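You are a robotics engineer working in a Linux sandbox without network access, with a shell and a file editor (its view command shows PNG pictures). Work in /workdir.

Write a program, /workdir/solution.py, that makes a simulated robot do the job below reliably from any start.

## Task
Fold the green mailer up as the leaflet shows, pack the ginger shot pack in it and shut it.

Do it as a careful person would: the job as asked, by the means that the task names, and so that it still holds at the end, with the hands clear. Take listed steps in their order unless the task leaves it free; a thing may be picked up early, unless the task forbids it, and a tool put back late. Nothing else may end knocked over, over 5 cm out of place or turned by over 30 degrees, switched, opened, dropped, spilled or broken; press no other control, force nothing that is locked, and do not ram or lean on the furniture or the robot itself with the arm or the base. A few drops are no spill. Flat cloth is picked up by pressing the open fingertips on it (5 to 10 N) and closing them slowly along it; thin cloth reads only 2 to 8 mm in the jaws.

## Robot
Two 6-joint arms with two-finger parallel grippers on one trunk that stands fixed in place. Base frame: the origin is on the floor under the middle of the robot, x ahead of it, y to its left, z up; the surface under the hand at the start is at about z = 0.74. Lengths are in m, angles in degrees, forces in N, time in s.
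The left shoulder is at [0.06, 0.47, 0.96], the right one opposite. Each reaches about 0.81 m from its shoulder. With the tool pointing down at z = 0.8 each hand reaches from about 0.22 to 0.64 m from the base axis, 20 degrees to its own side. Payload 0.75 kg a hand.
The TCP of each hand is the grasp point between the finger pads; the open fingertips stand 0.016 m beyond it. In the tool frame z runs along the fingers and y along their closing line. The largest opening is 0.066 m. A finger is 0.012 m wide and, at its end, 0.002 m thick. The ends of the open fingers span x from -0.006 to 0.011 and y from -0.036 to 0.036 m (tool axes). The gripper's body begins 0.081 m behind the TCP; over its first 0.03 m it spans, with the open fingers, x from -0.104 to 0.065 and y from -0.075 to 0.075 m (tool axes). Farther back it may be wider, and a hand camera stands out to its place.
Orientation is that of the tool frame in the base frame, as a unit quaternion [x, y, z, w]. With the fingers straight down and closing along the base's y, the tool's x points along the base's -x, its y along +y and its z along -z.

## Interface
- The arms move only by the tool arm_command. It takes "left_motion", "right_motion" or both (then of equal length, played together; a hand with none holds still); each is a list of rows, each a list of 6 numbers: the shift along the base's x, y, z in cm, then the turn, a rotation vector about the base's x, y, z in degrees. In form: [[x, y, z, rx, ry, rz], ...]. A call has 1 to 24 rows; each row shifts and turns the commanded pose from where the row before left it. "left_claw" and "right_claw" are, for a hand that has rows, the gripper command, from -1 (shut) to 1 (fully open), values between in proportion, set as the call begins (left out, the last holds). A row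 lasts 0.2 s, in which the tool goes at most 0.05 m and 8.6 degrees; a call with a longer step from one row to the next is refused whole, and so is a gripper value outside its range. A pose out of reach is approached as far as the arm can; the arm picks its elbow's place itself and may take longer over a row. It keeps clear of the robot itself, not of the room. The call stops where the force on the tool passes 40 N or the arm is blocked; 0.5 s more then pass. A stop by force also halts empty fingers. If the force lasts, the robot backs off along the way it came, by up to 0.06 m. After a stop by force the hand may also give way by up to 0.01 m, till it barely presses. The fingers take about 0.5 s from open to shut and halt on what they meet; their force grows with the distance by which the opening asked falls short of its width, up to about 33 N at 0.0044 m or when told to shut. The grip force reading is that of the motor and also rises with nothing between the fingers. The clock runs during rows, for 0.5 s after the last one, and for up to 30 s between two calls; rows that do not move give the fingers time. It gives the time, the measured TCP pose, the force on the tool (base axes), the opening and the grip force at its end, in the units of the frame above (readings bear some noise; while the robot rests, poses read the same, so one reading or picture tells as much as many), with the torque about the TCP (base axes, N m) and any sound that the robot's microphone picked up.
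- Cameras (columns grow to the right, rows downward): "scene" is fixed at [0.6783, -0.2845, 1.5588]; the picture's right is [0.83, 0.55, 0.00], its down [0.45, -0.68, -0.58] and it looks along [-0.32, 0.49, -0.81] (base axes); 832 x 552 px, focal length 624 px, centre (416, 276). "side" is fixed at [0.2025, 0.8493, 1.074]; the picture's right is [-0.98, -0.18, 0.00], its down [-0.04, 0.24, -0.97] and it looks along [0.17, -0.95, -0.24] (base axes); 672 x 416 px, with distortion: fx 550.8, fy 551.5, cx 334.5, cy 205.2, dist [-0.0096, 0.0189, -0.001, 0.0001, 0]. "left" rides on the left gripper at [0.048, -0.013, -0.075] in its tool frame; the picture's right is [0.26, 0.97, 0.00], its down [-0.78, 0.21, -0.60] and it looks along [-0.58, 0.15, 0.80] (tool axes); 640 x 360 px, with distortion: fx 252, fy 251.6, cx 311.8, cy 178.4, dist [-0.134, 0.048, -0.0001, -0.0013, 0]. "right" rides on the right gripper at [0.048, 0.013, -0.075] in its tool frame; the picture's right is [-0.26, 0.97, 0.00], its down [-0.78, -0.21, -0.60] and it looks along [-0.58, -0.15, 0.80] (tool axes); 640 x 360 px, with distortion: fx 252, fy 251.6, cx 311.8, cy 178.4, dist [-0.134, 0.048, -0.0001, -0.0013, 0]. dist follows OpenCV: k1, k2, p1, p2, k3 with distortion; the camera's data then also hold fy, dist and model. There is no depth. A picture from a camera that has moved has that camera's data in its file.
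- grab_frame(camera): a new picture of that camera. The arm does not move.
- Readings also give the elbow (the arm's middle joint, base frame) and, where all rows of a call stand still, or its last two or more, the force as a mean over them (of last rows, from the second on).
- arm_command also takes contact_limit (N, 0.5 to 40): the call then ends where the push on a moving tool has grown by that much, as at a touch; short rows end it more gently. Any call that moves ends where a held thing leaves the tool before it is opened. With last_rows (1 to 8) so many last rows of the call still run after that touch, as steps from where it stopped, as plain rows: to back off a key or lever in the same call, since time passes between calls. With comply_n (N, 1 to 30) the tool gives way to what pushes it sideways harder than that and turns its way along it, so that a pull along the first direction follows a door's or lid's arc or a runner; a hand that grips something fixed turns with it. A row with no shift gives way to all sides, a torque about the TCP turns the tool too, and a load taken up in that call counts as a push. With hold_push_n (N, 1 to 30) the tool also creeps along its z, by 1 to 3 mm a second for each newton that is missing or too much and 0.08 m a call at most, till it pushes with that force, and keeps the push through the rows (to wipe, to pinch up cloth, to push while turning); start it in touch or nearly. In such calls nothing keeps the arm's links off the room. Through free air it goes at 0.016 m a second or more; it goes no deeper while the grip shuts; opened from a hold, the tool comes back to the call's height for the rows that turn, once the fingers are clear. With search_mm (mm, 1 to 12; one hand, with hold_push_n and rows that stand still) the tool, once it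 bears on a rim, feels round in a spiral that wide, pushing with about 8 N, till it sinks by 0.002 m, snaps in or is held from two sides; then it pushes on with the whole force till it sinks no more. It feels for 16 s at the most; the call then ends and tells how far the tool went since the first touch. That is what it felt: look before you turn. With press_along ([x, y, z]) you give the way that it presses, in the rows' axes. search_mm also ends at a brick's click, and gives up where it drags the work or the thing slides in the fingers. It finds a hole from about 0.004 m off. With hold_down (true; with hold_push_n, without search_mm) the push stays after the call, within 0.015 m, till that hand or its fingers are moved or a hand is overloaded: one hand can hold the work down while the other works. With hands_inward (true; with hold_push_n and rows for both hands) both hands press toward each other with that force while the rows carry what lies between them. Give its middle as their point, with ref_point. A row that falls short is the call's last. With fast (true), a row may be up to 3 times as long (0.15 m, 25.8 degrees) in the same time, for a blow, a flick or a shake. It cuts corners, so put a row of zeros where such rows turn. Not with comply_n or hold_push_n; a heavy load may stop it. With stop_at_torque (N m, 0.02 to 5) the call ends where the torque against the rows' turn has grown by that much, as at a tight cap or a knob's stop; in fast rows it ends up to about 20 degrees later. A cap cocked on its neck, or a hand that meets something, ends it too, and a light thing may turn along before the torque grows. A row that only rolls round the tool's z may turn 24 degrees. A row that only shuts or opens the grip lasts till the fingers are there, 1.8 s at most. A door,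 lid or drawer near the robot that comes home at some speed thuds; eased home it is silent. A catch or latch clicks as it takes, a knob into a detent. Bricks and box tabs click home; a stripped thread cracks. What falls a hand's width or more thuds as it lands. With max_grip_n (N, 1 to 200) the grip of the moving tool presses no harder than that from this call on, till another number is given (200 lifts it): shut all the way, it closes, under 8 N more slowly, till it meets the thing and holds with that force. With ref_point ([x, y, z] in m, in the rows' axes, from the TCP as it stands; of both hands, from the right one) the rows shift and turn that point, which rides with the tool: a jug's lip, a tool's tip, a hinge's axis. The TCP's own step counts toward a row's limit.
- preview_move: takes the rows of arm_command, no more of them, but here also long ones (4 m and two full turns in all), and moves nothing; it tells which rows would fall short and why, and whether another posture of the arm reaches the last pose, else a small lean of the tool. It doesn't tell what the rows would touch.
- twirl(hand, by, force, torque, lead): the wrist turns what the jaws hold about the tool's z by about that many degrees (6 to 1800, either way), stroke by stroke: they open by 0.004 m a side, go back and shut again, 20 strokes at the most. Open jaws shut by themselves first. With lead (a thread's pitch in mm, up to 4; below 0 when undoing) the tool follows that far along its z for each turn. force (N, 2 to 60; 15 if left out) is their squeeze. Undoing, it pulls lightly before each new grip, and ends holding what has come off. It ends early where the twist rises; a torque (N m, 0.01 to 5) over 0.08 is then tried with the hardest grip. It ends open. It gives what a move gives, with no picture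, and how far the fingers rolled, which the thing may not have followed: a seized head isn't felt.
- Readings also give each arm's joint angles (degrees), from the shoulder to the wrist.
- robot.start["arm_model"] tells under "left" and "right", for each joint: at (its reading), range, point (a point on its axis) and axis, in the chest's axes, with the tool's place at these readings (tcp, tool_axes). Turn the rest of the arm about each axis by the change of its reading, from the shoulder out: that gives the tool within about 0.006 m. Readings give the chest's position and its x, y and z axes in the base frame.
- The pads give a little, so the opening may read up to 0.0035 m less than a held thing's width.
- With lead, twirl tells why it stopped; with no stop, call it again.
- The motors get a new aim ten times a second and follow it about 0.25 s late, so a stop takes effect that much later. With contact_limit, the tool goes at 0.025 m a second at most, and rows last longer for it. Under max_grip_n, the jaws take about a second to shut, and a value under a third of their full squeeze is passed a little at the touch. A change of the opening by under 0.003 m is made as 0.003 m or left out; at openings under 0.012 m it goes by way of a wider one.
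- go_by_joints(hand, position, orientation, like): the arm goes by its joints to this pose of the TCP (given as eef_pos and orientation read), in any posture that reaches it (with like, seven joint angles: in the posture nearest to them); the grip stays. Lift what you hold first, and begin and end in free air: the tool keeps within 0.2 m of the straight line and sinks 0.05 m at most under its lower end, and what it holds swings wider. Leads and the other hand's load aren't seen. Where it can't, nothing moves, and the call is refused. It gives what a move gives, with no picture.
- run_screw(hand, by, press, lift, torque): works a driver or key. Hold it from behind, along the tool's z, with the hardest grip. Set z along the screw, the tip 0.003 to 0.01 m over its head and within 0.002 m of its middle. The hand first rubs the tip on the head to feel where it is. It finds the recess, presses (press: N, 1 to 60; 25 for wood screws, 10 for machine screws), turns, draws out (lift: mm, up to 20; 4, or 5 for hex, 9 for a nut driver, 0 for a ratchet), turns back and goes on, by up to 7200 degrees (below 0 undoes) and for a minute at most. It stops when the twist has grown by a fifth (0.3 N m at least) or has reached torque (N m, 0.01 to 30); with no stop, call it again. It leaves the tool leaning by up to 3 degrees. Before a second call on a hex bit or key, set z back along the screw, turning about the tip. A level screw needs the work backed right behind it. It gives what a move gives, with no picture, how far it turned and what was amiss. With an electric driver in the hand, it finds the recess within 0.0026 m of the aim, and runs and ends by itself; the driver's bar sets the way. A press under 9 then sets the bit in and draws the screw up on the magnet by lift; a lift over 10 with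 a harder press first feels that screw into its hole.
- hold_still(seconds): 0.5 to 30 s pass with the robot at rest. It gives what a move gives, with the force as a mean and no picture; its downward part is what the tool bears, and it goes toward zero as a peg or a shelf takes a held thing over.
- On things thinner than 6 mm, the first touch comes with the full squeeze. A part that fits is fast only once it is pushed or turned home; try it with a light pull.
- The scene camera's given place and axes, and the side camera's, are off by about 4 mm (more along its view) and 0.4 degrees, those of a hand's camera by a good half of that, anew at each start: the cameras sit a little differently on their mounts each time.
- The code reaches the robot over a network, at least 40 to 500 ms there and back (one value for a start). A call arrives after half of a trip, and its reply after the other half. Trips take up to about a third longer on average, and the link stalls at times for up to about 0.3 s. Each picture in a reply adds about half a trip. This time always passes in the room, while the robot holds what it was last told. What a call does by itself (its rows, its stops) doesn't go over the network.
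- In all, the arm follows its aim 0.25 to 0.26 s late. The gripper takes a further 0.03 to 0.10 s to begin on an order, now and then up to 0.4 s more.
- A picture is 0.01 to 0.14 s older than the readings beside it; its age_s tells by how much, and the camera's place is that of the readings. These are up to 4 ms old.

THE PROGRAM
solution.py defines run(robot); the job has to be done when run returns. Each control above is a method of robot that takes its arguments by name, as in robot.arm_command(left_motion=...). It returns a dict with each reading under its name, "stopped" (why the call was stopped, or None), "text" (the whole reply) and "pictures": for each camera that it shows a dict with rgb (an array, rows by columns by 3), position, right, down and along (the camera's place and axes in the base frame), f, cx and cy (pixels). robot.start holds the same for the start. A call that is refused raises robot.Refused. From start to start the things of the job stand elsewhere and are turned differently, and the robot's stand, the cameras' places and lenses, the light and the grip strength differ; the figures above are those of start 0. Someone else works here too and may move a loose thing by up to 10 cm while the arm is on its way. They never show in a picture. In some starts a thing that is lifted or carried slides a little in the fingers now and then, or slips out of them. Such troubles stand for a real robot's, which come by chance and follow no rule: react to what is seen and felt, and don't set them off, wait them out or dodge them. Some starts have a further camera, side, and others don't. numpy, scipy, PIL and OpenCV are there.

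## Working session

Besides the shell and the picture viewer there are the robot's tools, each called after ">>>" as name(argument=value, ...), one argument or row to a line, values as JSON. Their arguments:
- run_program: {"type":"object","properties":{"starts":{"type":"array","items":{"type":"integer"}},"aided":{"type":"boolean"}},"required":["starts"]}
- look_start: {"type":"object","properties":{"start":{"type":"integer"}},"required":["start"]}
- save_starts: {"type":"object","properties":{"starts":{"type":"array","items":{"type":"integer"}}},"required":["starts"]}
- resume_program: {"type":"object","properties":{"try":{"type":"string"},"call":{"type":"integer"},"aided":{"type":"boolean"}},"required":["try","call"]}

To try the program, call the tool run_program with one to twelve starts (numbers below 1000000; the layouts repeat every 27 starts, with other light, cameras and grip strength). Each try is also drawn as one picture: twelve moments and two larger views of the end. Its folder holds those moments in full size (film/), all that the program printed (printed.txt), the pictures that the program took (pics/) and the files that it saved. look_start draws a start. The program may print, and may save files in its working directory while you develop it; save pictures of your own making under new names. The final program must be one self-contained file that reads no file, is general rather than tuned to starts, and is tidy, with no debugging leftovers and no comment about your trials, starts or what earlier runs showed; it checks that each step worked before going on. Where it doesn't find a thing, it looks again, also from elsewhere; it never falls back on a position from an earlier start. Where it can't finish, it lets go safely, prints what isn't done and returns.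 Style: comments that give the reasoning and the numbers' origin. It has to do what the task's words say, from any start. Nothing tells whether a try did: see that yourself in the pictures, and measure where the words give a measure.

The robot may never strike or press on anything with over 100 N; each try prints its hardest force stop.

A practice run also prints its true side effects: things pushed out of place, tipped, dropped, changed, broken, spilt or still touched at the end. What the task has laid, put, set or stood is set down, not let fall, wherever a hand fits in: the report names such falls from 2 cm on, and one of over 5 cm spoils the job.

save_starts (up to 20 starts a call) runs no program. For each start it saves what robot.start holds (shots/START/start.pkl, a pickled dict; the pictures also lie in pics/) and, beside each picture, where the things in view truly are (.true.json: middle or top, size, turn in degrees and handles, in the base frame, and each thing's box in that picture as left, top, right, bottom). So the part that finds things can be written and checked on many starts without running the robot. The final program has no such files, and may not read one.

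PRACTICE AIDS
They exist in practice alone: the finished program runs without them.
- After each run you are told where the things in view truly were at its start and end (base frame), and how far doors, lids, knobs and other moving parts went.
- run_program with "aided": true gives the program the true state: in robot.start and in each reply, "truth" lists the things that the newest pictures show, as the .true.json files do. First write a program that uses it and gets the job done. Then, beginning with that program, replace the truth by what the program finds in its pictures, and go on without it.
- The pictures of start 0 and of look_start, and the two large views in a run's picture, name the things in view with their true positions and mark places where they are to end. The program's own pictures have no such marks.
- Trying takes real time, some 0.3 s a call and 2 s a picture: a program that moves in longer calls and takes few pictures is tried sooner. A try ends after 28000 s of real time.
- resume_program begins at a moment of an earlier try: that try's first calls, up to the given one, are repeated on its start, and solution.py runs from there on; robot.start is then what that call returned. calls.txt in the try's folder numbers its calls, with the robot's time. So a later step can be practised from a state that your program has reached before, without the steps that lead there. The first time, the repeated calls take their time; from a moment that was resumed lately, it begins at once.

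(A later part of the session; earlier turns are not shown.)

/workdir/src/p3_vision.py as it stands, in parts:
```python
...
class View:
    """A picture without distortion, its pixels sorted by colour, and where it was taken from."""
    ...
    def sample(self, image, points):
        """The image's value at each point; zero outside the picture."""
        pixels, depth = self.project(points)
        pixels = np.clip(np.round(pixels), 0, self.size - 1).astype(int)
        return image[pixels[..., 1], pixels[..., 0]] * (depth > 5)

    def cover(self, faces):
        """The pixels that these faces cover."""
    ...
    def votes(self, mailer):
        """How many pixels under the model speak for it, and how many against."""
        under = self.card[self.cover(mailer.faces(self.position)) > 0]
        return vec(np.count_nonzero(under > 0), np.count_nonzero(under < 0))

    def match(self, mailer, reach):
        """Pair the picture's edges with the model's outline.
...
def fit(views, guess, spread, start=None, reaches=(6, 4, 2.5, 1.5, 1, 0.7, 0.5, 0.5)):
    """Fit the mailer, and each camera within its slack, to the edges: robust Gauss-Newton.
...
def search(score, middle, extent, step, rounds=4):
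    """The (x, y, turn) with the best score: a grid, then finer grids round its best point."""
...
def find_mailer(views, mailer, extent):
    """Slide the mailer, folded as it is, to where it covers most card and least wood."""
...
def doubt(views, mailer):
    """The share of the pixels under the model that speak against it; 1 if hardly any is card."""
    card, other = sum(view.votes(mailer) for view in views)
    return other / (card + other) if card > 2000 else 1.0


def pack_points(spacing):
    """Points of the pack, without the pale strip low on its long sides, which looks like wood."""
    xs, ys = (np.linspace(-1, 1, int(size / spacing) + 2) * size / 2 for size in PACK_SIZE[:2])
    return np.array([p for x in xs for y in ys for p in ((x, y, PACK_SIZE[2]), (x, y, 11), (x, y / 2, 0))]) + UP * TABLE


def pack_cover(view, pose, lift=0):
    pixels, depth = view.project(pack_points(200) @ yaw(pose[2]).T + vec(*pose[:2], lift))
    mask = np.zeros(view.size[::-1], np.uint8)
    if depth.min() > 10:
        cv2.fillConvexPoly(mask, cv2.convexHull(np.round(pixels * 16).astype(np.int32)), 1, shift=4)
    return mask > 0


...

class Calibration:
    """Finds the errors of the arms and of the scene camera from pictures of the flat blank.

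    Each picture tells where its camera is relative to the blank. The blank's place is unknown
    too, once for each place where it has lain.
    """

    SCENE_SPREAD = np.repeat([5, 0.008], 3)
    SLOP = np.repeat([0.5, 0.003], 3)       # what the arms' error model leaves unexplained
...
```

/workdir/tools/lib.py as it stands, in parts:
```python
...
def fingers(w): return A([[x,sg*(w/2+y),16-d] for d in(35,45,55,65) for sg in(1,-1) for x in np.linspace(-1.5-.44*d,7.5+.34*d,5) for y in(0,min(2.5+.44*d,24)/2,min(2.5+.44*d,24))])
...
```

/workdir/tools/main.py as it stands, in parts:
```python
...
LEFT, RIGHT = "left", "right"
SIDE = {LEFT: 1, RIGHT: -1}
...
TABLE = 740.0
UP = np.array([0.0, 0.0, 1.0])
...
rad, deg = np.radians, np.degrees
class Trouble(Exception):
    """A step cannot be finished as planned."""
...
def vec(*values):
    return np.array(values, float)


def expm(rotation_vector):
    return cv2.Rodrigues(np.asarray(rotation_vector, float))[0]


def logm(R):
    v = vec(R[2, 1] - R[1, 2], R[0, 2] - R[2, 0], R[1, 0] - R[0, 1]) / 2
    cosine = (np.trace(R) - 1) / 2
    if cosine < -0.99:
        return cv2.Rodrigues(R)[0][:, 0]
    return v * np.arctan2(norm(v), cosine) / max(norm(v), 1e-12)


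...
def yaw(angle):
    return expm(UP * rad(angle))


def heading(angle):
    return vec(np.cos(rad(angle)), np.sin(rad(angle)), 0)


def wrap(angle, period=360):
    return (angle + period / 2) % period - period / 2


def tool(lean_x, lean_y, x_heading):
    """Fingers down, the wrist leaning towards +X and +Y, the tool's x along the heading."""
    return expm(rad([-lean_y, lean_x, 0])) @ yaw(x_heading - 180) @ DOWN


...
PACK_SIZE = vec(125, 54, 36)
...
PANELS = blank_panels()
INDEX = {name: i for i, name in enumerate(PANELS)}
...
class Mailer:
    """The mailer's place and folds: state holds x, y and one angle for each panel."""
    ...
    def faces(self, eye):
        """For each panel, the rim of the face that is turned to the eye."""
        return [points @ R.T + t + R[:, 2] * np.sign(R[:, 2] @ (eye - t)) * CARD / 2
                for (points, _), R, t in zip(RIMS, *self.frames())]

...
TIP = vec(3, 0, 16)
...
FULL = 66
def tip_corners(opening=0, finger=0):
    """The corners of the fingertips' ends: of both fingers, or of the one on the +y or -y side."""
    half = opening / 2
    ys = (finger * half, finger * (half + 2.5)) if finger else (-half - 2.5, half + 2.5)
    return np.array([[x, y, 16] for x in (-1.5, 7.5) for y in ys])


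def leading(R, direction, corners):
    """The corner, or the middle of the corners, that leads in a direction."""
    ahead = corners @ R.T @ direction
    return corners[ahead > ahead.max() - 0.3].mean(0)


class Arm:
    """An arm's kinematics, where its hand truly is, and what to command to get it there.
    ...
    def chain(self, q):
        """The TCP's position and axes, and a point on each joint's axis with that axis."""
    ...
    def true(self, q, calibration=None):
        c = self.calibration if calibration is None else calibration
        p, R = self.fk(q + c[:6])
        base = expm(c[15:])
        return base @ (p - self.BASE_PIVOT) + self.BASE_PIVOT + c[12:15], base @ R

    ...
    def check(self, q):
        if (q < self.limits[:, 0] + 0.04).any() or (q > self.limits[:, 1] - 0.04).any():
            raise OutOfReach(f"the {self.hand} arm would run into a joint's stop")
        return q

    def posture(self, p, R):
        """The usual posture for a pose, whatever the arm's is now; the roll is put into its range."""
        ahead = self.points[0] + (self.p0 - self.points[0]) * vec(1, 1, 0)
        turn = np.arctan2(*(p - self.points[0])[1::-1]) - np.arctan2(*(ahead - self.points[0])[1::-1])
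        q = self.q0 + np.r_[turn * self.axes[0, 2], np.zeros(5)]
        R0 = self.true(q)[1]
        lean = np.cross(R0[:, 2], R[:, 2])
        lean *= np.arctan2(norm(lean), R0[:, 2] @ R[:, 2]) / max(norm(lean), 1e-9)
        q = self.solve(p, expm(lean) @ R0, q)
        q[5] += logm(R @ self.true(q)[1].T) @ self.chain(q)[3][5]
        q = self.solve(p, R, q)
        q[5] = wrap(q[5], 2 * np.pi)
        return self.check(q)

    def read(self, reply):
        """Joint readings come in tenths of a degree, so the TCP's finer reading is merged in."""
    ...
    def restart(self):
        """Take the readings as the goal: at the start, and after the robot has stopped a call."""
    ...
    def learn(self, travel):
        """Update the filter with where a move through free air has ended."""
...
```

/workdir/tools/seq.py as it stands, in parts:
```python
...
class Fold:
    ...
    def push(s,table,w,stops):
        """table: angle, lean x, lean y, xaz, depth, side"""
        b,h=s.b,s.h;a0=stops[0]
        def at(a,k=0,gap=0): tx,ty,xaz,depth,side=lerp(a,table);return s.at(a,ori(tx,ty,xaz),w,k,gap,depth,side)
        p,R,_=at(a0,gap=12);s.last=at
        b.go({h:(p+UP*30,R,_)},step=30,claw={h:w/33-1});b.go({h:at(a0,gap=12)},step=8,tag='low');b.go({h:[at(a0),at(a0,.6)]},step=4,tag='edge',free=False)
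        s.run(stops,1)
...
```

```bash
cd /workdir/src && cat > p4_worker.py <<'E'
# ---------------------------------------------------------------- moving and looking

Pose = namedtuple("Pose", "p R force")      # of a TCP in the base frame, with the force it exerts
NO_FORCE = np.zeros(3)


class Slipped(Trouble):
    """What the hand carried has left the fingers."""


class Worker:
    """Moves the hands relative to the mailer and keeps track of it."""

    REACH = 590     # shoulder to wrist; the links add up to 606

    def __init__(self, robot):
        self.robot = robot
        self.arms = {hand: Arm(robot.start, hand) for hand in SIDE}
        self.calibration = Calibration(self.arms)
        self.mailer = Mailer().at((340, 40, 0))
        self.spread = np.full(len(PANELS) - 1, 0.3)     # how well each crease's angle is known
        self.views, self.clicks = [], 0

    def call(self, name, **arguments):
        reply = getattr(self.robot, name)(**arguments)
        if name != "grab_frame":
            self.clicks += str(reply.get("heard", "")).count("click")
            for arm in self.arms.values():
                arm.read(reply)
        return reply

    def wait(self, seconds):
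        self.call("hold_still", seconds=seconds)

    def at(self, hand, point, R, ref=TIP, force=NO_FORCE, frame=None):
        """The pose that puts the tool's point ref at a point of the mailer's (mirrored) frame."""
        frame = frame or self.mailer
        mirror = np.diag([1.0, SIDE[hand], 1.0])
        axes = frame.axes @ mirror
        return Pose(frame.centre + axes @ (np.asarray(point, float) - R @ ref), axes @ R @ mirror, axes @ force)

    def where(self, hand, ref=TIP):
        """Where the tool's point ref has truly got to, in the mailer's (mirrored) frame."""
        mirror = np.diag([1.0, SIDE[hand], 1.0])
        p, R = self.arms[hand].true(self.arms[hand].q)
        return mirror @ self.mailer.axes.T @ (p + R @ mirror @ ref - self.mailer.centre)

    def now(self, hand, shift=NO_FORCE, force=NO_FORCE):
        """The pose last aimed for, shifted and with another force."""
        p, R = self.arms[hand].true(self.arms[hand].goal)
        axes = self.mailer.axes @ np.diag([1.0, SIDE[hand], 1.0])
        return Pose(p + axes @ shift, R, axes @ force)

    def reaches(self, hand, poses, spare=22):
        arm = self.arms[hand]
        try:
            return all(arm.stretch(arm.posture(p, R)) < self.REACH - spare for p, R, _ in poses)
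        except OutOfReach:
            return False

    def move(self, hand, *poses, **options):
        self.move_together({hand: poses}, **options)

    def move_together(self, paths, step=15, turn=5, **options):
        """Straight lines through the poses, in rows of at most step mm, turn degrees and 4 N."""
        last = {hand: Pose(*self.arms[hand].true(self.arms[hand].goal), self.arms[hand].force) for hand in paths}
        joints = {hand: [(self.arms[hand].goal, None)] for hand in paths}
        for targets in zip(*paths.values()):
            changes = [(b.p - a.p, logm(b.R @ a.R.T), b.force - a.force) for a, b in zip(last.values(), targets)]
            count = max(int(np.ceil(max(norm(p) / step, deg(norm(r)) / turn, norm(f) / 4, 0.5))) for p, r, f in changes)
            for hand, (p, r, f) in zip(paths, changes):
                arm, a = self.arms[hand], last[hand]
                for t in np.arange(1, count + 1) / count:
                    q = arm.check(arm.solve(a.p + p * t, expm(r * t) @ a.R, joints[hand][-1][0]))
                    joints[hand].append((q, a.force + f * t))
            last = dict(zip(paths, targets))
        self.play({hand: path[1:] for hand, path in joints.items()}, **options)

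    def swing(self, poses, **options):
        """Go joint by joint through free air: the way to roll a wrist the long way round."""
        goals = {hand: self.arms[hand].posture(pose.p, pose.R) for hand, pose in poses.items()}
        count = 1 + int(max((deg(np.abs(q - self.arms[hand].goal)) / [3, 3, 4, 7, 7, 8]).max()
                            for hand, q in goals.items()))
        self.play({hand: [(q, NO_FORCE) for q in np.linspace(self.arms[hand].goal, goal, count + 1)[1:]]
                   for hand, goal in goals.items()}, **options)

    def play(self, paths, opening=None, still=1, touching=False, carrying=False, **options):
        """Send joint paths as rows. Only moves that end touching nothing teach the arms' filters."""
        begun = {hand: self.arms[hand].goal for hand in paths}
        steps = list(zip(*paths.values()))
        rows = []
        for step in steps + steps[-1:] * still:
            row = np.array([self.arms[hand].row(*target) for hand, target in zip(paths, step)])
            parts = 1 + int(max(norm(row[:, :3], axis=1).max() / 4.9, norm(row[:, 3:], axis=1).max() / 8.5))
            rows += [row / parts] * parts
        if opening is not None:
            options.update({hand + "_claw": opening / FULL * 2 - 1 for hand in paths})
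        for chunk in np.array_split(np.round(rows, 5), -(-len(rows) // 24)):
            motions = {hand + "_motion": chunk[:, i].tolist() for i, hand in enumerate(paths)}
            stopped = self.call("arm_command", **motions, **options)["stopped"]
            if stopped:
                for hand in paths:
                    self.arms[hand].restart()
                if "left the tool" not in stopped:
                    raise Trouble(stopped)
                if carrying:
                    raise Slipped(stopped)
                # Card that was only leaning on both fingers has come free: go on from here.
                nearest = np.argmin([sum(norm(q - self.arms[hand].q) for hand, (q, _) in zip(paths, step))
                                     for step in steps])
                return self.play({hand: path[nearest:] for hand, path in paths.items()}, None, still, True)
        for hand in paths:
            arm = self.arms[hand]
            if not touching and not arm.force.any():
                arm.learn(np.abs(arm.goal - begun[hand]).max())

    def grip(self, hand, opening, still=3, **options):
        """Set the fingers and give them time, letting go of any push."""
        self.move(hand, self.now(hand), opening=opening, still=still, touching=True, **options)

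    def lean(self, hand, force):
        self.move(hand, self.now(hand, force=vec(*force)), touching=True)

    def post(self, hand, R=None):
        """Where a hand waits beside the mailer: clear of every fold, its camera on the work."""
        p, watching, _ = self.at(hand, (-10, 205, 135), tool(0, 18, 90), frame=self.mailer.at((*self.mailer.pose[:2], 0)))
        R = watching if R is None else R
        return Pose(p + (watching - R) @ TIP, R, NO_FORCE)

    def enter(self, hand, *poses, opening=None):
        """From its post: turn the hand there, then go in."""
        self.swing({hand: self.post(hand, poses[0].R)}, opening=opening)
        self.move(hand, *poses, step=28, turn=7)

    def leave(self, *hands):
        self.move_together({hand: [self.post(hand, self.now(hand).R)] for hand in hands}, step=28)
        self.swing({hand: self.post(hand) for hand in hands}, opening=FULL)

    def picture(self, name):
        picture = self.call("grab_frame", camera=name)["pictures"][name]
        view = View(name, picture, self.arms[name].q if name in SIDE else None)
        view.position, view.axes = self.calibration.camera(view)
        view.slack = Calibration.SLOP * (2 if name in SIDE and self.arms[name].force.any() else 0.7)
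        return view

    def expect(self, name, angle, spread):
        self.mailer[name], self.spread[INDEX[name] - 1] = angle, spread

    def look(self, cameras=(LEFT, RIGHT, "scene"), shift=4):
        """Fit the mailer to new pictures; it is expected within about shift mm of where it was."""
        self.views = views = [self.picture(name) for name in cameras]
        placed = [(view.position, view.axes) for view in views]
        best = None
        for extent in ((2 * shift, 2 * shift, 0), (130, 130, 45)):
            for view, place in zip(views, placed):
                view.position, view.axes = place
            guess = find_mailer(views, self.mailer, extent) if extent[0] > 8 else self.mailer
            start = sweep_creases(views, guess, self.spread)
            mailer, covariance = fit(views, guess, np.r_[shift, shift, shift / 2, self.spread], start)
            if best is None or doubt(views, mailer) < best[0] * 0.6:
                best = doubt(views, mailer), mailer, np.sqrt(np.diag(covariance))
            if best[0] < 0.025:
                break
        if best[0] > 0.12:
            raise Trouble("the mailer is not seen as it should be")
        self.mailer = best[1]
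        self.spread = np.minimum(self.spread, np.maximum(best[2][3:len(self.mailer.state)] * 2, 1.5))


E
python3 - <<'E'
s=open('/workdir/src/p2_arm.py').read()
s=s.replace('''    def posture(self, p, R):''','''    def stretch(self, q):
        points = self.chain(q)[2]
        return norm(points[4] - points[1])

    def posture(self, p, R):''')
s=s.replace('''        ahead = self.points[0] + (self.p0 - self.points[0]) * vec(1, 1, 0)
        turn = np.arctan2(*(p - self.points[0])[1::-1]) - np.arctan2(*(ahead - self.points[0])[1::-1])
''','''        turn = np.arctan2(*(p - self.points[0])[1::-1]) - np.arctan2(*(self.p0 - self.points[0])[1::-1])
''')
open('/workdir/src/p2_arm.py','w').write(s)
s=open('/workdir/src/p3_vision.py').read()
s=s.replace('''def pack_points(spacing):''','''def sweep_creases(views, mailer, spread):
    """Try each crease whose angle is in doubt over its range, and keep what the pixels favour."""
    best = Mailer(mailer.state)
    for name, sigma in zip(list(PANELS)[1:], spread):
        if sigma >= 8:
            trials = []
            for change in np.linspace(-3, 3, 19):
                best[name] = max(mailer[name] + change * sigma, 0)
                card, other = sum(view.votes(best) for view in views)
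                trials.append((card - other - 15 * change ** 2, best[name]))
            best[name] = max(trials)[1]
    return best


def pack_points(spacing):''')
open('/workdir/src/p3_vision.py','w').write(s)
E
cat > p5_setup.py <<'E'
# ---------------------------------------------------------------- getting ready

# The mailer's working places as (x, y, turn), all within reach of both arms. Turned by 35 degrees,
# the left hand gets behind the lid. The ears need room before the trunk, the lid a nearer place.
FOR_WALLS, FOR_SIDES, FOR_LID = vec(350, 80, 35), vec(412, 55, 0), vec(355, 10, 0)

# The hand's leans and rolls for the calibration pictures span those of the work.
FIRST_SURVEY = [(0, 15, 90), (22, 22, 150), (0, 15, 250), (-12, 35, 170), (-15, 5, 30)]
SECOND_SURVEY = [(0, 45, 90), (20, 12, 70), (0, 0, 130), (-15, 10, 200), (10, 25, 270), (0, 42, 180), (-10, 22, 10)]


def between(a, b, step=(10, 10, 3)):
    """The places on the way from a to b."""
    return np.linspace(a, b, int(np.abs((b - a) / step).max()) + 2)[1:]


class Preparer(Worker):
    """Finds the things, calibrates, and lays blank and pack out for the work."""

    pack = None

    def find_blank(self):
        """Look from both sides with all cameras; if that fails, from further places."""
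        for x, y, half in ((330, 30, 290), (400, 130, 200), (330, -70, 200)):
            frame = Mailer().at((x, y, 0))
            self.swing({hand: self.at(hand, (0, half, 215), tool(0, 15, 90), frame=frame) for hand in SIDE},
                       opening=FULL)
            views = [self.picture(name) for name in (LEFT, RIGHT, "scene")]
            # The blank looks much the same turned by a third, so each sixth of a turn has its own search.
            found = [find_mailer(views, Mailer().at((380, 50, turn)), (200, 330, 30)) for turn in range(-180, 180, 60)]
            self.mailer = max(found, key=lambda mailer: sum(view.votes(mailer) for view in views) @ (1, -2))
            if doubt(views, self.mailer) < 0.25:
                return
        raise Trouble("the mailer is not to be seen")

    def survey_pose(self, hand, R):
        """Hold the hand 10 cm up with the blank in the part of its picture that the fingers leave free."""
        frame = self.mailer.at((max(self.mailer.pose[0], 320), self.mailer.pose[1], 0))
        sight, camera = R @ vec(-0.37, 0, 0.93), R @ vec(45, 0, -91)
        point = vec(30, 50, 0) + sight * (100 + camera[2]) / sight[2] - camera
        poses = (self.at(hand, point + heading(115) * nearer, R, frame=frame) for nearer in range(0, 181, 30))
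        return next((pose for pose in poses if self.reaches(hand, [pose])), None)

    def calibrate(self, leans):
        """Take pictures of the blank with each hand; begin again if it has been moved meanwhile."""
        calibration = self.calibration
        for _ in range(3):
            before, kept = calibration.values(), list(calibration.samples)
            calibration.blanks.append(self.mailer.pose)
            self.swing({hand: self.post(hand) for hand in SIDE}, opening=FULL)
            calibration.add(self.picture("scene"))
            for hand in SIDE:
                for pose in filter(None, (self.survey_pose(hand, tool(*lean)) for lean in leans)):
                    self.swing({hand: pose})
                    calibration.add(self.picture(hand))
                self.swing({hand: self.post(hand)})
                calibration.add(self.picture(hand))
            calibration.solve()
            new = [sample.view.name for sample in calibration.samples if sample.blank == len(calibration.blanks) - 1]
            if min(new.count(hand) for hand in SIDE) >= len(leans) - 1:
                self.mailer = self.mailer.at(calibration.blanks[-1])
                return self.look()
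            calibration.samples = kept
            calibration.adopt(before)
            self.find_blank()
        raise Trouble("the cameras could not be calibrated")

    def find_pack(self):
        """Search the newest pictures, then look from above the right half of the table."""
        for place in ((400, -200), (470, -60), (380, -380), None):
            self.pack = find_pack(self.views, (470, -100), (270, 380))
            if self.pack is not None:
                return
            if place:
                self.swing({RIGHT: self.at(RIGHT, (0, 0, 180), tool(-10, 10, 180), frame=Mailer().at((*place, 0)))})
                self.views = [self.picture(RIGHT), self.picture("scene")]
                self.swing({RIGHT: self.post(RIGHT)})
        raise Trouble("the pack is not to be seen")

    def pack_pose(self, pack, R, height):
        """The right hand over the middle of the pack; R is in the pack's axes."""
        R = yaw(pack[2]) @ R
        return Pose(vec(*pack[:2], TABLE + height) - R @ TIP, R, NO_FORCE)

    def pack_grasps(self, pack):
        """Ways to take the pack across its width, the most upright first, each with the pack's heading.

        That heading is the end nearer to the shoulder; the wrist leans that way to reach farther.
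        """
        away = self.arms[RIGHT].points[0, :2] - pack[:2]
        toward = deg(np.arctan2(away[1], away[0]))
        pack = vec(*pack[:2], toward + wrap(pack[2] - toward, 180))
        across = np.sign(toward - pack[2])
        for along, side in ((0, 0), (8, 0), (16, 0), (8, 4), (16, 4), (24, 0), (24, 5), (16, 9), (32, 5), (32, 10)):
            R = tool(along, side * across, 0)
            if self.reaches(RIGHT, [self.pack_pose(pack, R, 23)], spare=15):
                yield pack, R

    def take_pack(self):
        """Grip the pack, with a last look from right above it. Gives the hand's axes in the pack's."""
        for _ in range(4):
            pack, R = next(self.pack_grasps(self.pack), (None, None))
            if pack is None:
                raise Trouble("the pack lies out of reach")
            self.enter(RIGHT, self.pack_pose(pack, R, 135), opening=FULL)
            self.move(RIGHT, self.pack_pose(pack - heading(pack[2]) * -35, R, 85))
            self.views = [self.picture(RIGHT)]
            seen = find_pack(self.views, pack[:2], (50, 50))
            if seen is not None and norm(seen[:2] - pack[:2]) < 30 and abs(wrap(seen[2] - pack[2], 180)) < 15:
                self.pack = pack = vec(*seen[:2], pack[2] + wrap(seen[2] - pack[2], 180))
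                self.move(RIGHT, self.pack_pose(pack, R, 50))
                self.move(RIGHT, self.pack_pose(pack, R, 23), step=8)
                # 10 N holds the pack without denting the carton.
                self.grip(RIGHT, 0, still=8, max_grip_n=10)
                if abs(self.arms[RIGHT].opening - PACK_SIZE[1]) < 6:
                    return R
                self.grip(RIGHT, FULL, max_grip_n=200)
            self.move(RIGHT, self.pack_pose(pack, R, 135), step=25)
            self.leave(RIGHT)
            self.look()
            self.find_pack()
        raise Trouble("the pack could not be gripped")

    def work_area(self, for_walls):
        """Where card and right hand will pass low over the table."""
        flat, walled = Mailer(), Mailer()
        walled["front"] = walled["back"] = 90
        places = [flat.at(pose) for pose in (self.mailer.pose, *between(self.mailer.pose, for_walls, (30, 30, 9)))]
        places += [walled.at(pose) for pose in between(for_walls, FOR_SIDES, (30, 30, 9))]
        hand = [FOR_SIDES[:2] + (x, -y) for x in (-35, 0, 35) for y in range(180, 245, 15)]
        box = [FOR_LID[:2] + (x, -y) for x in range(-70, 91, 20) for y in range(0, 101, 20)]
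        return cKDTree(np.vstack([place.points()[:, :2] for place in places] + [hand, box]))

    def clutter(self):
        """Points of the table that no camera sees bare, or where one sees another thing."""
        cells = np.array([(x, y, TABLE) for x in range(180, 700, 6) for y in range(-420, 200, 6)], float)
        bare, taken = np.zeros(len(cells), bool), np.zeros(len(cells), bool)
        for view in self.views:
            ours = view.cover(self.mailer.faces(view.position)) | pack_cover(view, self.pack)
            ours = cv2.dilate(ours, np.ones((13, 13), np.uint8)) > 0
            other = (((view.card != 0) & ~view.wood) | view.yellow) & ~ours
            taken |= view.sample(cv2.erode(other.astype(np.uint8), np.ones((3, 3), np.uint8)), cells) > 0
            bare |= view.sample(view.wood | ours, cells) > 0
        return cKDTree(cells[taken | ~bare, :2])

    def parking_place(self, work_area):
        """None if the pack may stay; else a near place out of the way with most room round it."""
        outline = pack_points(15)[::3, :2]

        def room(tree, places):
            return vec(*[tree.query(place[:2] + outline @ yaw(place[2])[:2, :2].T)[0].min() for place in places])

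        if room(work_area, [self.pack])[0] > 18:
            return None
        places = np.array([(x, y, turn) for x in range(270, 580, 12) for y in range(-300, 0, 12)
                           for turn in range(-225, -45, 15)], float)
        places = places[room(work_area, places) > 22]
        score = np.minimum(room(self.clutter(), places), 55) - 0.06 * norm(places[:, :2] - self.pack[:2], axis=1)
        for place in places[np.argsort(-score)[:300]]:
            if self.reaches(RIGHT, [self.pack_pose(place, tool(0, 0, 0), 23)], spare=-5):
                return place
        raise Trouble("there is no room to put the pack aside")

    def park_pack(self, place):
        """Carry the pack aside, 15 mm over the table: clear of the card, and no height to fall from."""
        R = self.take_pack()
        self.move(RIGHT, self.pack_pose(self.pack, R, 38), step=6, carrying=True, touching=True)
        self.move(RIGHT, self.pack_pose(place, R, 38), step=12, carrying=True, touching=True)
        self.move(RIGHT, self.pack_pose(place, R, 23)._replace(force=-2 * UP), step=4, carrying=True)
        self.grip(RIGHT, FULL, max_grip_n=200)
        self.move(RIGHT, self.pack_pose(place, R, 50), self.pack_pose(place, R, 135), step=20)
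        self.leave(RIGHT)

    def drag_blank(self, goal, push=13):
        """Slide the blank under two fingertips: they grip the card better than the table does."""
        start = self.mailer.pose
        goal = vec(*goal[:2], start[2] + np.clip(wrap(goal[2] - start[2]), -75, 75))
        way = [start, *between(start, goal)]

        def press(hand, spot, lean, pose, z, force=0):
            R = yaw(-pose[2] * SIDE[hand]) @ tool(*heading(125)[:2] * lean, 125)
            return self.at(hand, (*spot, z), R, leading(R, -UP, tip_corners()), -UP * force, self.mailer.at(pose))

        def choose(hand):
            for lean in (18, 28):
                for spot in ((0, 115), (0, 165), (77, 108), (150, 90)):
                    poses = [press(hand, spot, lean, pose, 3) for pose in (start, (start + goal) / 2, goal)]
                    if self.reaches(hand, poses) and min(pose.p[0] for pose in poses) > 240:
                        return spot, lean
            raise Trouble("the blank lies out of reach")

        chosen = {hand: choose(hand) for hand in SIDE}

        def both(pose, z, force=0):
            return {hand: [press(hand, *chosen[hand], pose, z, force)] for hand in SIDE}

        self.swing({hand: poses[0] for hand, poses in both(start, 70).items()}, opening=0)
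        self.look()
        if norm(self.mailer.pose - start) < 6:
            self.move_together(both(start, 18))
            self.move_together(both(start, 7), step=6)
            self.move_together(both(start, 3, push), step=3)
            paths = {hand: [press(hand, *chosen[hand], pose, 3, push) for pose in way] for hand in SIDE}
            # The table's friction, about 0.35 of the push, is asked for too.
            self.move_together({hand: [b._replace(force=b.force + (b.p - a.p) / max(norm(b.p - a.p), 2) * push * 0.35)
                                       for a, b in zip(path, path[1:])] for hand, path in paths.items()})
            self.mailer = self.mailer.at(goal)
            self.move_together({hand: both(goal, 13)[hand] + both(goal, 70)[hand] for hand in SIDE})
        self.swing({hand: self.post(hand) for hand in SIDE}, opening=FULL)
        self.look(shift=10)

    def get_ready(self):
        self.find_blank()
        self.calibrate(FIRST_SURVEY)
        # The table may end not far before a blank that lies far out, so that stays about as far out.
        for_walls = vec(np.clip(self.mailer.pose[0] - 20, FOR_WALLS[0], 380), *FOR_WALLS[1:])
        for _ in range(7):
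            self.find_pack()
            place = self.parking_place(self.work_area(for_walls))
            if place is not None:
                self.park_pack(place)
                self.look()
            elif norm(self.mailer.pose[:2] - for_walls[:2]) > 15 or abs(wrap(self.mailer["base"] - for_walls[2])) > 6:
                self.drag_blank(for_walls)
            else:
                self.mailer["base"] = wrap(self.mailer["base"])
                return self.calibrate(SECOND_SURVEY)
        raise Trouble("blank and pack could not be laid out")


E
python3 - <<'E'
s=open('/workdir/src/p3_vision.py').read()
i=s.index('class Calibration:')
s=s[:i]+'''Sample = namedtuple("Sample", "view blank position axes whiten")


class Calibration:
    """Finds the errors of the arms and of the scene camera from pictures of the flat blank.

    Each picture tells where its camera is relative to the blank. The blank's place is unknown
    too, once for each place where it has lain.
    """

    SCENE_SPREAD = np.repeat([5, 0.008], 3)
    SLOP = np.repeat([0.5, 0.003], 3)       # what the arms' error model leaves unexplained

    def __init__(self, arms):
        self.arms, self.scene = arms, np.zeros(6)
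        self.blanks, self.samples = [], []

    def values(self):
        return np.concatenate([self.arms[LEFT].calibration, self.arms[RIGHT].calibration, self.scene, *self.blanks])

    def adopt(self, x):
        self.arms[LEFT].calibration, self.arms[RIGHT].calibration, self.scene = x[:18], x[18:36], x[36:42]
        self.blanks = list(x[42:].reshape(-1, 3))

    def camera(self, view, x=None):
        x = self.values() if x is None else x
        if view.name == "scene":
            return view.given[0] + x[36:39], expm(x[39:42]) @ view.given[1]
        return self.arms[view.name].camera(view.q, *view.given, x[:18] if view.name == LEFT else x[18:36])

    def add(self, view):
        """Measure a picture against the blank's newest place, if enough of its outline is seen."""
        view.slack = np.repeat([20, 0.1], 3) if view.name in SIDE else self.SCENE_SPREAD * 2
        blank = find_mailer([view], Mailer().at(self.blanks[-1]), (50, 50, 11))
        fixed = np.full(len(blank.state), 1e-3)
        _, covariance = fit([view], blank, fixed, reaches=(15, 10, 7, 5, 3, 2, 1, 0.7, 0.5, 0.5))
        if doubt([view], blank) < 0.04 and len(view.match(blank, 0.5)[0]) > 120:
            into = np.kron(np.eye(2), blank.axes.T)
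            covariance = into @ covariance[-6:, -6:] @ into.T + np.diag(self.SLOP ** 2) * (view.name in SIDE)
            self.samples.append(Sample(view, len(self.blanks) - 1, blank.axes.T @ (view.position - blank.centre),
                                       blank.axes.T @ view.axes, np.linalg.inv(np.linalg.cholesky(covariance))))

    def misfits(self, x):
        """For each picture, six differences between prediction and measurement in standard deviations."""
        rows = []
        for view, k, position, axes, whiten in self.samples:
            blank = Mailer().at(x[42 + 3 * k:45 + 3 * k])
            p, R = self.camera(view, x)
            rows.append(whiten @ np.r_[blank.axes.T @ (p - blank.centre) - position, logm(blank.axes.T @ R @ axes.T)])
        return np.reshape(rows, (-1, 6))

    def solve(self):
        """Least squares, dropping the worst picture for as long as one clearly does not fit."""
        spread = np.r_[Arm.SPREAD, Arm.SPREAD, self.SCENE_SPREAD]
        while self.samples:
            self.adopt(least_squares(lambda x: np.r_[self.misfits(x).ravel(), x[:42] / spread], self.values(),
                                     x_scale=np.r_[spread, [5, 5, 1] * len(self.blanks)], loss="soft_l1",
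                                     f_scale=2, ftol=1e-4, max_nfev=20).x)
            misfit = np.sqrt((self.misfits(self.values()) ** 2).mean(1))
            if misfit.max() < 3:
                return
            del self.samples[misfit.argmax()]


'''
open('/workdir/src/p3_vision.py','w').write(s)
E
cat > /workdir/tools/build.sh <<'E'
#!/bin/bash
cat /workdir/src/p[0-9]*.py > /workdir/tools/main.py
E
chmod +x /workdir/tools/build.sh; /workdir/tools/build.sh; cd /workdir; python3 -c "
import sys;sys.path.insert(0,'tools');import main"; python3 - <<'E'
import pickle
r=pickle.load(open('/workdir/runs/052_start26/rec.pkl','rb'))
print(r[-3]['read'].keys(), r[-1]['pic'].keys())
print([ (x['n'],x['read']['stopped']) for x in r if x['kind']=='move' and x['read']['stopped']])
print(r[-3]['read']['text'][:1500])
E
ls /workdir/runs/052_start26; head -3 /workdir/runs/052_start26/calls.txt | cut -c1-200
```

```text
dict_keys(['stopped', 'text', 'clock', 'left_eef_pos', 'left_orientation', 'left_contact_force', 'left_wrist_torque', 'left_width', 'left_grasp_force', 'left_joint angles', 'left_elbow', 'right_eef_pos', 'right_orientation', 'right_contact_force', 'right_wrist_torque', 'right_width', 'right_grasp_force', 'right_joint angles', 'right_elbow', "left joints allow a turn about the tool's z of", 'chest position', 'chest axes', 'truth']) dict_keys(['position', 'right', 'down', 'along', 'f', 'cx', 'cy', 'age_s', 'rgb'])
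[(307, 'stopped in row 6 (left hand): the held thing left the tool; the commanded pose is now the measured one')]
clock: 766.1
left_eef_pos: [0.3115, 0.0131, 0.8735]
left_orientation: [0.719, 0.674, -0.076, 0.149]
left_contact_force: [-0.1, 0.4, -2.6]
left_wrist_torque: [-0.13, -0.06, -0.01]
left_width: 0.0445
left_grasp_force: 0.1
left_joint angles: [59.3, 27.3, 0.0, 89.9, 6.7, 44.2, -38.5]
left_elbow: [0.157, 0.306, 1.199]
right_eef_pos: [0.4418, -0.0031, 0.7789]
right_orientation: [-0.616, 0.653, 0.358, 0.256]
right_contact_force: [-0.2, -0.3, -0.1]
right_wrist_torque: [-0.05, -0.02, -0.04]
right_width: 0.0
right_grasp_force: 22.2
right_joint angles: [37.6, 53.5, 0.0, 75.6, 71.6, 46.3, -100.2]
right_elbow: [0.279, -0.3009, 1.0909]
left joints allow a turn about the tool's z of: [130.0, -210.0]
chest position: [-0.0001, -0.0002, 0.96]
chest axes: [[1.0, 0.0, 0.0], [0.0, 1.0, 0.0], [0.0, 0.0, 1.0]]
calls.txt
film
film.png
log.txt
pics
printed.txt
rec.pkl
solution.py
state_254.pkl
state_255.pkl
state_256.pkl
state_257.pkl
state_258.pkl
state_259.pkl
state_260.pkl
state_261.pkl
state_262.pkl
state_263.pkl
state_264.pkl
state_265.pkl
state_266.pkl
state_269.pkl
state_272.pkl
state_273.pkl
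state_274.pkl
state_275.pkl
state_276.pkl
state_277.pkl
state_278.pkl
state_279.pkl
state_280.pkl
state_281.pkl
state_282.pkl
state_283.pkl
state_284.pkl
state_285.pkl
state_290.pkl
state_291.pkl
state_292.pkl
state_293.pkl
state_294.pkl
state_295.pkl
state_297.pkl
state_299.pkl
state_300.pkl
state_301.pkl
state_302.pkl
state_303.pkl
state_304.pkl
state_305.pkl
state_306.pkl
state_308.pkl
state_309.pkl
state_310.pkl
state_312.pkl
state_313.pkl
state_j.pkl
state_k.pkl
state_l.pkl
1 3.8 s arm_command
2 5.7 s arm_command
3 7.3 s arm_command
```

```bash
cd /workdir; for r in 030 033 044 046 052; do echo == $r; cut -c1-170 runs/${r}_start26/log.txt | sed -E 's/ F\([^)]*\)//g; s/ e\([^)]*\)//g' | grep -E "=|stall|NOTE|STOP" | awk '{ $3=""; print }' | cut -c1-110; done | tr '\n' ';' | fold -w 4000
```

```text
== 030;stall -0.3  -0.0 free 15.8;20 lifted  | 4,-1,1 2 0 front=6;26 45  | 4,-1,1 2 0 front=29;27 100  | 4,-1,1 2 0 front=92;28 143  | 4,-1,1 2 0 front=136 fearL=-2 fearR=-2;30 100  | 4,-1,1 2 0 front=94;31 80  | 4,-1,1 2 0 front=81;stall -1.1  0.3 free 6.9;45 lifted  | -1,-0,1 0 0 back=2;50 30  | -1,-0,1 1 0 back=16 lid=11 wingL=5;51 60  | -1,-0,1 1 0 back=48 lid=13;52 88  | -1,-0,1 1 0 back=80 lid=10 wingL=4;53 60  | -1,-0,1 1 0 back=55 lid=4;54 40  | -1,-0,1 1 0 back=36 lid=1 wingL=1;65 70  | 0,0,2 0 0 back=66 lid=5;66 95  | 0,0,2 0 0 back=89 lid=8;67 126  | 0,0,2 0 0 back=120;68 131  | 0,0,2 0 0 back=128 lid=6;69 136  | 0,0,1 0 0 back=135 lid=2;70 152  | 0,0,1 0 0 back=141 bearL=-7 bearR=-7;72 136  | 0,0,2 0 0 back=133 bearL=-4 bearR=-4;73 away  | 0,0,2 0 0 back=84;== 033;84 over  | 0,0,1 0 0 front=81 bearL=-4 bearR=-4;87 hold  | 1,1,1 1 0 back=82;91 50  | 0,0,2 0 1 back=89 bearL=48;92 back  | 0,0,1 0 0 back=85 bearL=22;97 60  | 0,0,1 0 0 back=88 bearL=62;98 110  | 0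,0,1 0 0 bearL=109;99 148  | 0,0,1 0 0 back=79 bearL=148;101 back  | 0,0,1 0 0 bearL=87;105 50  | 0,0,2 0 0 front=90 fearL=49;106 70  | 0,0,1 0 0 fearL=69;107 85  | 0,0,1 0 0 front=85 fearL=84;108 100  | 0,0,2 0 0 front=81 fearL=97;109 148  | 0,0,1 0 0 front=77 fearL=144;111 back  | 0,0,1 0 0 front=75 fearL=84;123 50  | 0,0,3 0 1 back=92 bearR=46;124 back  | 0,0,2 0 0 back=85 bearR=21;129 60  | 0,0,1 0 0 back=88 bearR=63;130 110  | 0,0,2 0 0 bearR=110;131 148  | 0,0,2 0 0 back=81 bearR=146;133 back  | 0,0,2 0 0 back=79 bearR=86;137 50  | 1,-0,2 0 0 front=92 fearR=47;138 70  | 1,-0,2 0 0 front=89 fearR=69;139 85  | 1,-0,2 0 0 front=85 fearR=83;140 100  | 1,-0,2 0 0 front=80 fearR=98;141 148  | 1,-0,2 0 0 front=75 fearR=150;143 back  | 1,-0,2 0 0 fearR=88;== 044;147 over  | -1,1,2 0 0 front=74 bearL=87 fearL=84 bearR=86 fearR=88;148 low  | -1,1,2 0 0 back=79;149 pinch  | 1,-1,4 0 2 front=88;150 down  | 1,1,2 0 0 front=90;152 pushed  | 0,0,2 0 0 back=93;153 off  | 0,0,2 0 0 back=85;stall -1.9  1.5 free 7.6;159 curled  | 0,1,1 0 0 outerR=5 topR=44 innerR=18;161 back  | 0,1,2 0 0 outerR=0 topR=22 innerR=7;166 wedge  | 0,1,2 0 0 outerR=11;167 40  | 0,2,3 1 1 outerR=41;168 70  | 0,2,3 1 1 outerR=70;169 90  | 0,2,1 1 0 bearR=90 fearR=90 outerR=90;171 back  | 1,2,2 1 0 bearR=86 fearR=88 outerR=51;175 B  | 1,2,2 1 0 bearR=89 outerR=87 topR=25;176 C  | 1,2,1 1 0 fearR=90 outerR=90 topR=68 innerR=16;177 44  | 1,2,1 1 0 topR=86;178 44  | 1,2,1 1 0 topR=93 innerR=27;179 36  | 1,2,1 1 0 topR=98 innerR=42;180 27  | 1,3,1 1 0 innerR=55;181 19  | 1,3,1 1 0 outerR=89 innerR=62;182 G  | 1,3,2 1 0 topR=71 innerR=109;NOTE 184  click, click;184 z6  r(-1,84,7) | 1,3,1 1 0 back=88 topR=81 innerR=99;stall -0.5  -0.3 free 7.5;201 curled  | -0,-2,1 0 0 outerL=5 topL=47 innerL=14;203 back  | -0,-2,1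 0 0 outerL=0 topL=24 innerL=3;207 wedge  | -0,-2,1 0 0 outerL=2;208 wedge  | -0,-2,2 0 0 outerL=12 topL=26;209 40  | 1,-3,2 -1 0 outerL=40 topL=24;210 70  | 1,-3,1 -1 0 fearL=88 outerL=68;211 90  | 1,-3,1 -1 0 bearL=89 fearL=89 outerL=88;213 back  | 1,-3,1 -1 0 bearL=87 fearL=86 outerL=51;217 B  | 1,-3,1 -1 0 bearL=89 fearL=89 outerL=87 topL=27;218 C  | 1,-3,1 -1 0 outerL=90 topL=68 innerL=12;219 44  | 1,-3,1 -1 0 topL=89;220 44  | 1,-3,1 -1 0 topL=100 innerL=19;221 36  | 1,-3,1 -1 0 innerL=41;222 27  | 1,-4,1 -1 0 innerL=57;223 19  | 1,-4,1 -1 0 outerL=89 topL=97 innerL=63;224 G  | 1,-4,2 -1 0 topL=73 innerL=107;228 z14  l(-3,83,14) | -0,-2,2 0 0 topL=74 innerL=106;230 open  | -0,-3,1 0 0 topL=76 innerL=102;== 046;223 lower  w26/3 | 2,-4,1 -1 0 front=90 back=88 bearL=90 fearL=90 outerL=90 topL=99 innerL=57 bearR=89 outerR=;224 N10  w24/8 | 1,-3,1 -1 0 topL=97 innerL=62;225 roll  w21/8 | -0,-1,2 0 0 outerL=89 topL=89 innerL=73;226 N12  w19/11 | 2,-3,1 -1 0 outerL=90 topL=81 innerL=84;227 roll  w10/5 | 1,-2,1 -1 0 topL=71 innerL=109;228 mid  w9/11 | 1,-2,1 -1 0 topL=77 innerL=103;229 ease  w10/2 | 1,-2,1 -1 0 topL=79 innerL=100;NOTE 230  click, click;230 stroke  w10/1 | 1,-2,1 -1 0 topL=82 inner
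L=98;== 052;254 over  w33/0 | 0,0,1 0 0 front=90 back=90 bearL=89 fearL=89 outerL=89 topL=82 innerL=97 innerR=98;260 20  w35/0 | 0,0,1 0 0 wingL=21;261 45  w36/0 | 0,0,1 0 0 wingL=48;262 65  w36/0 | 0,0,1 0 0 wingL=72;263 90  w36/1 | 0,0,1 0 0 wingL=97;264 105  w36/1 | 0,0,1 0 0 wingL=109;265 bite  w27/0 | 0,0,1 0 0 wingL=146;266 shut  w6/29 | 0,-2,1 0 0 wingL=172;269 out  w50/0 | 0,-2,1 0 0 wingL=102;279 20  w35/0 | 0,0,1 0 0 wingR=22;280 45  w35/0 | 0,0,1 0 0 wingR=50;281 65  w36/0 | 0,0,1 0 0 wingR=74;282 90  w36/0 | 0,0,1 0 0 wingR=99;283 105  w36/1 | 0,0,1 0 0 wingR=111;284 bite  w27/0 | 0,0,1 0 0 wingR=148;285 shut  w6/29 | -1,0,1 0 0 wingR=172;291 20  w32/0 | 1,2,1 1 0 lid=3 tuck=17;292 45  w32/0 | 1,2,1 1 0 tuck=34;293 65  w32/0 | 1,2,1 1 0 tuck=45;294 90  w33/0 | 1,2,1 1 0 tuck=89;295 110  w33/0 | 3,2,1 0 0 lid=2 tuck=114;297 out  w40/0 | 3,2,1 0 0 wingR=104;299 stop  w0/23 | 5,21,1 -3 0 wingR=107;300 10  w33/0 | 5,22,1 -3 0 back=91 lid=10 tuck=117;301 25  w34/2 | 4,22,1 -4 0 lid=18 tuck=116 wingR=103;302 40  w34/2 | 4,22,1 -4 0 lid=33;303 55  w34/3 | 4,22,1 -4 0 lid=48;304 62  w34/4 | 4,22,1 -4 0 lid=58;305 68  w34/3 | 4,22,1 -4 0 lid=65;306 74  w34/3 | 4,22,1 -4 0 lid=72;STOP 307  in row 6 (left hand): the held thing left the tool; the commanded pose is now the measured one;308 82  w45/1 | -9,22,1 -6 0 lid=81 tuck=97;309 88  w45/1 | -9,22,1 -6 0 lid=88 tuck=92;310 91  w45/0 | -10,23,1 -6 0 lid=91 tuck=88;
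```

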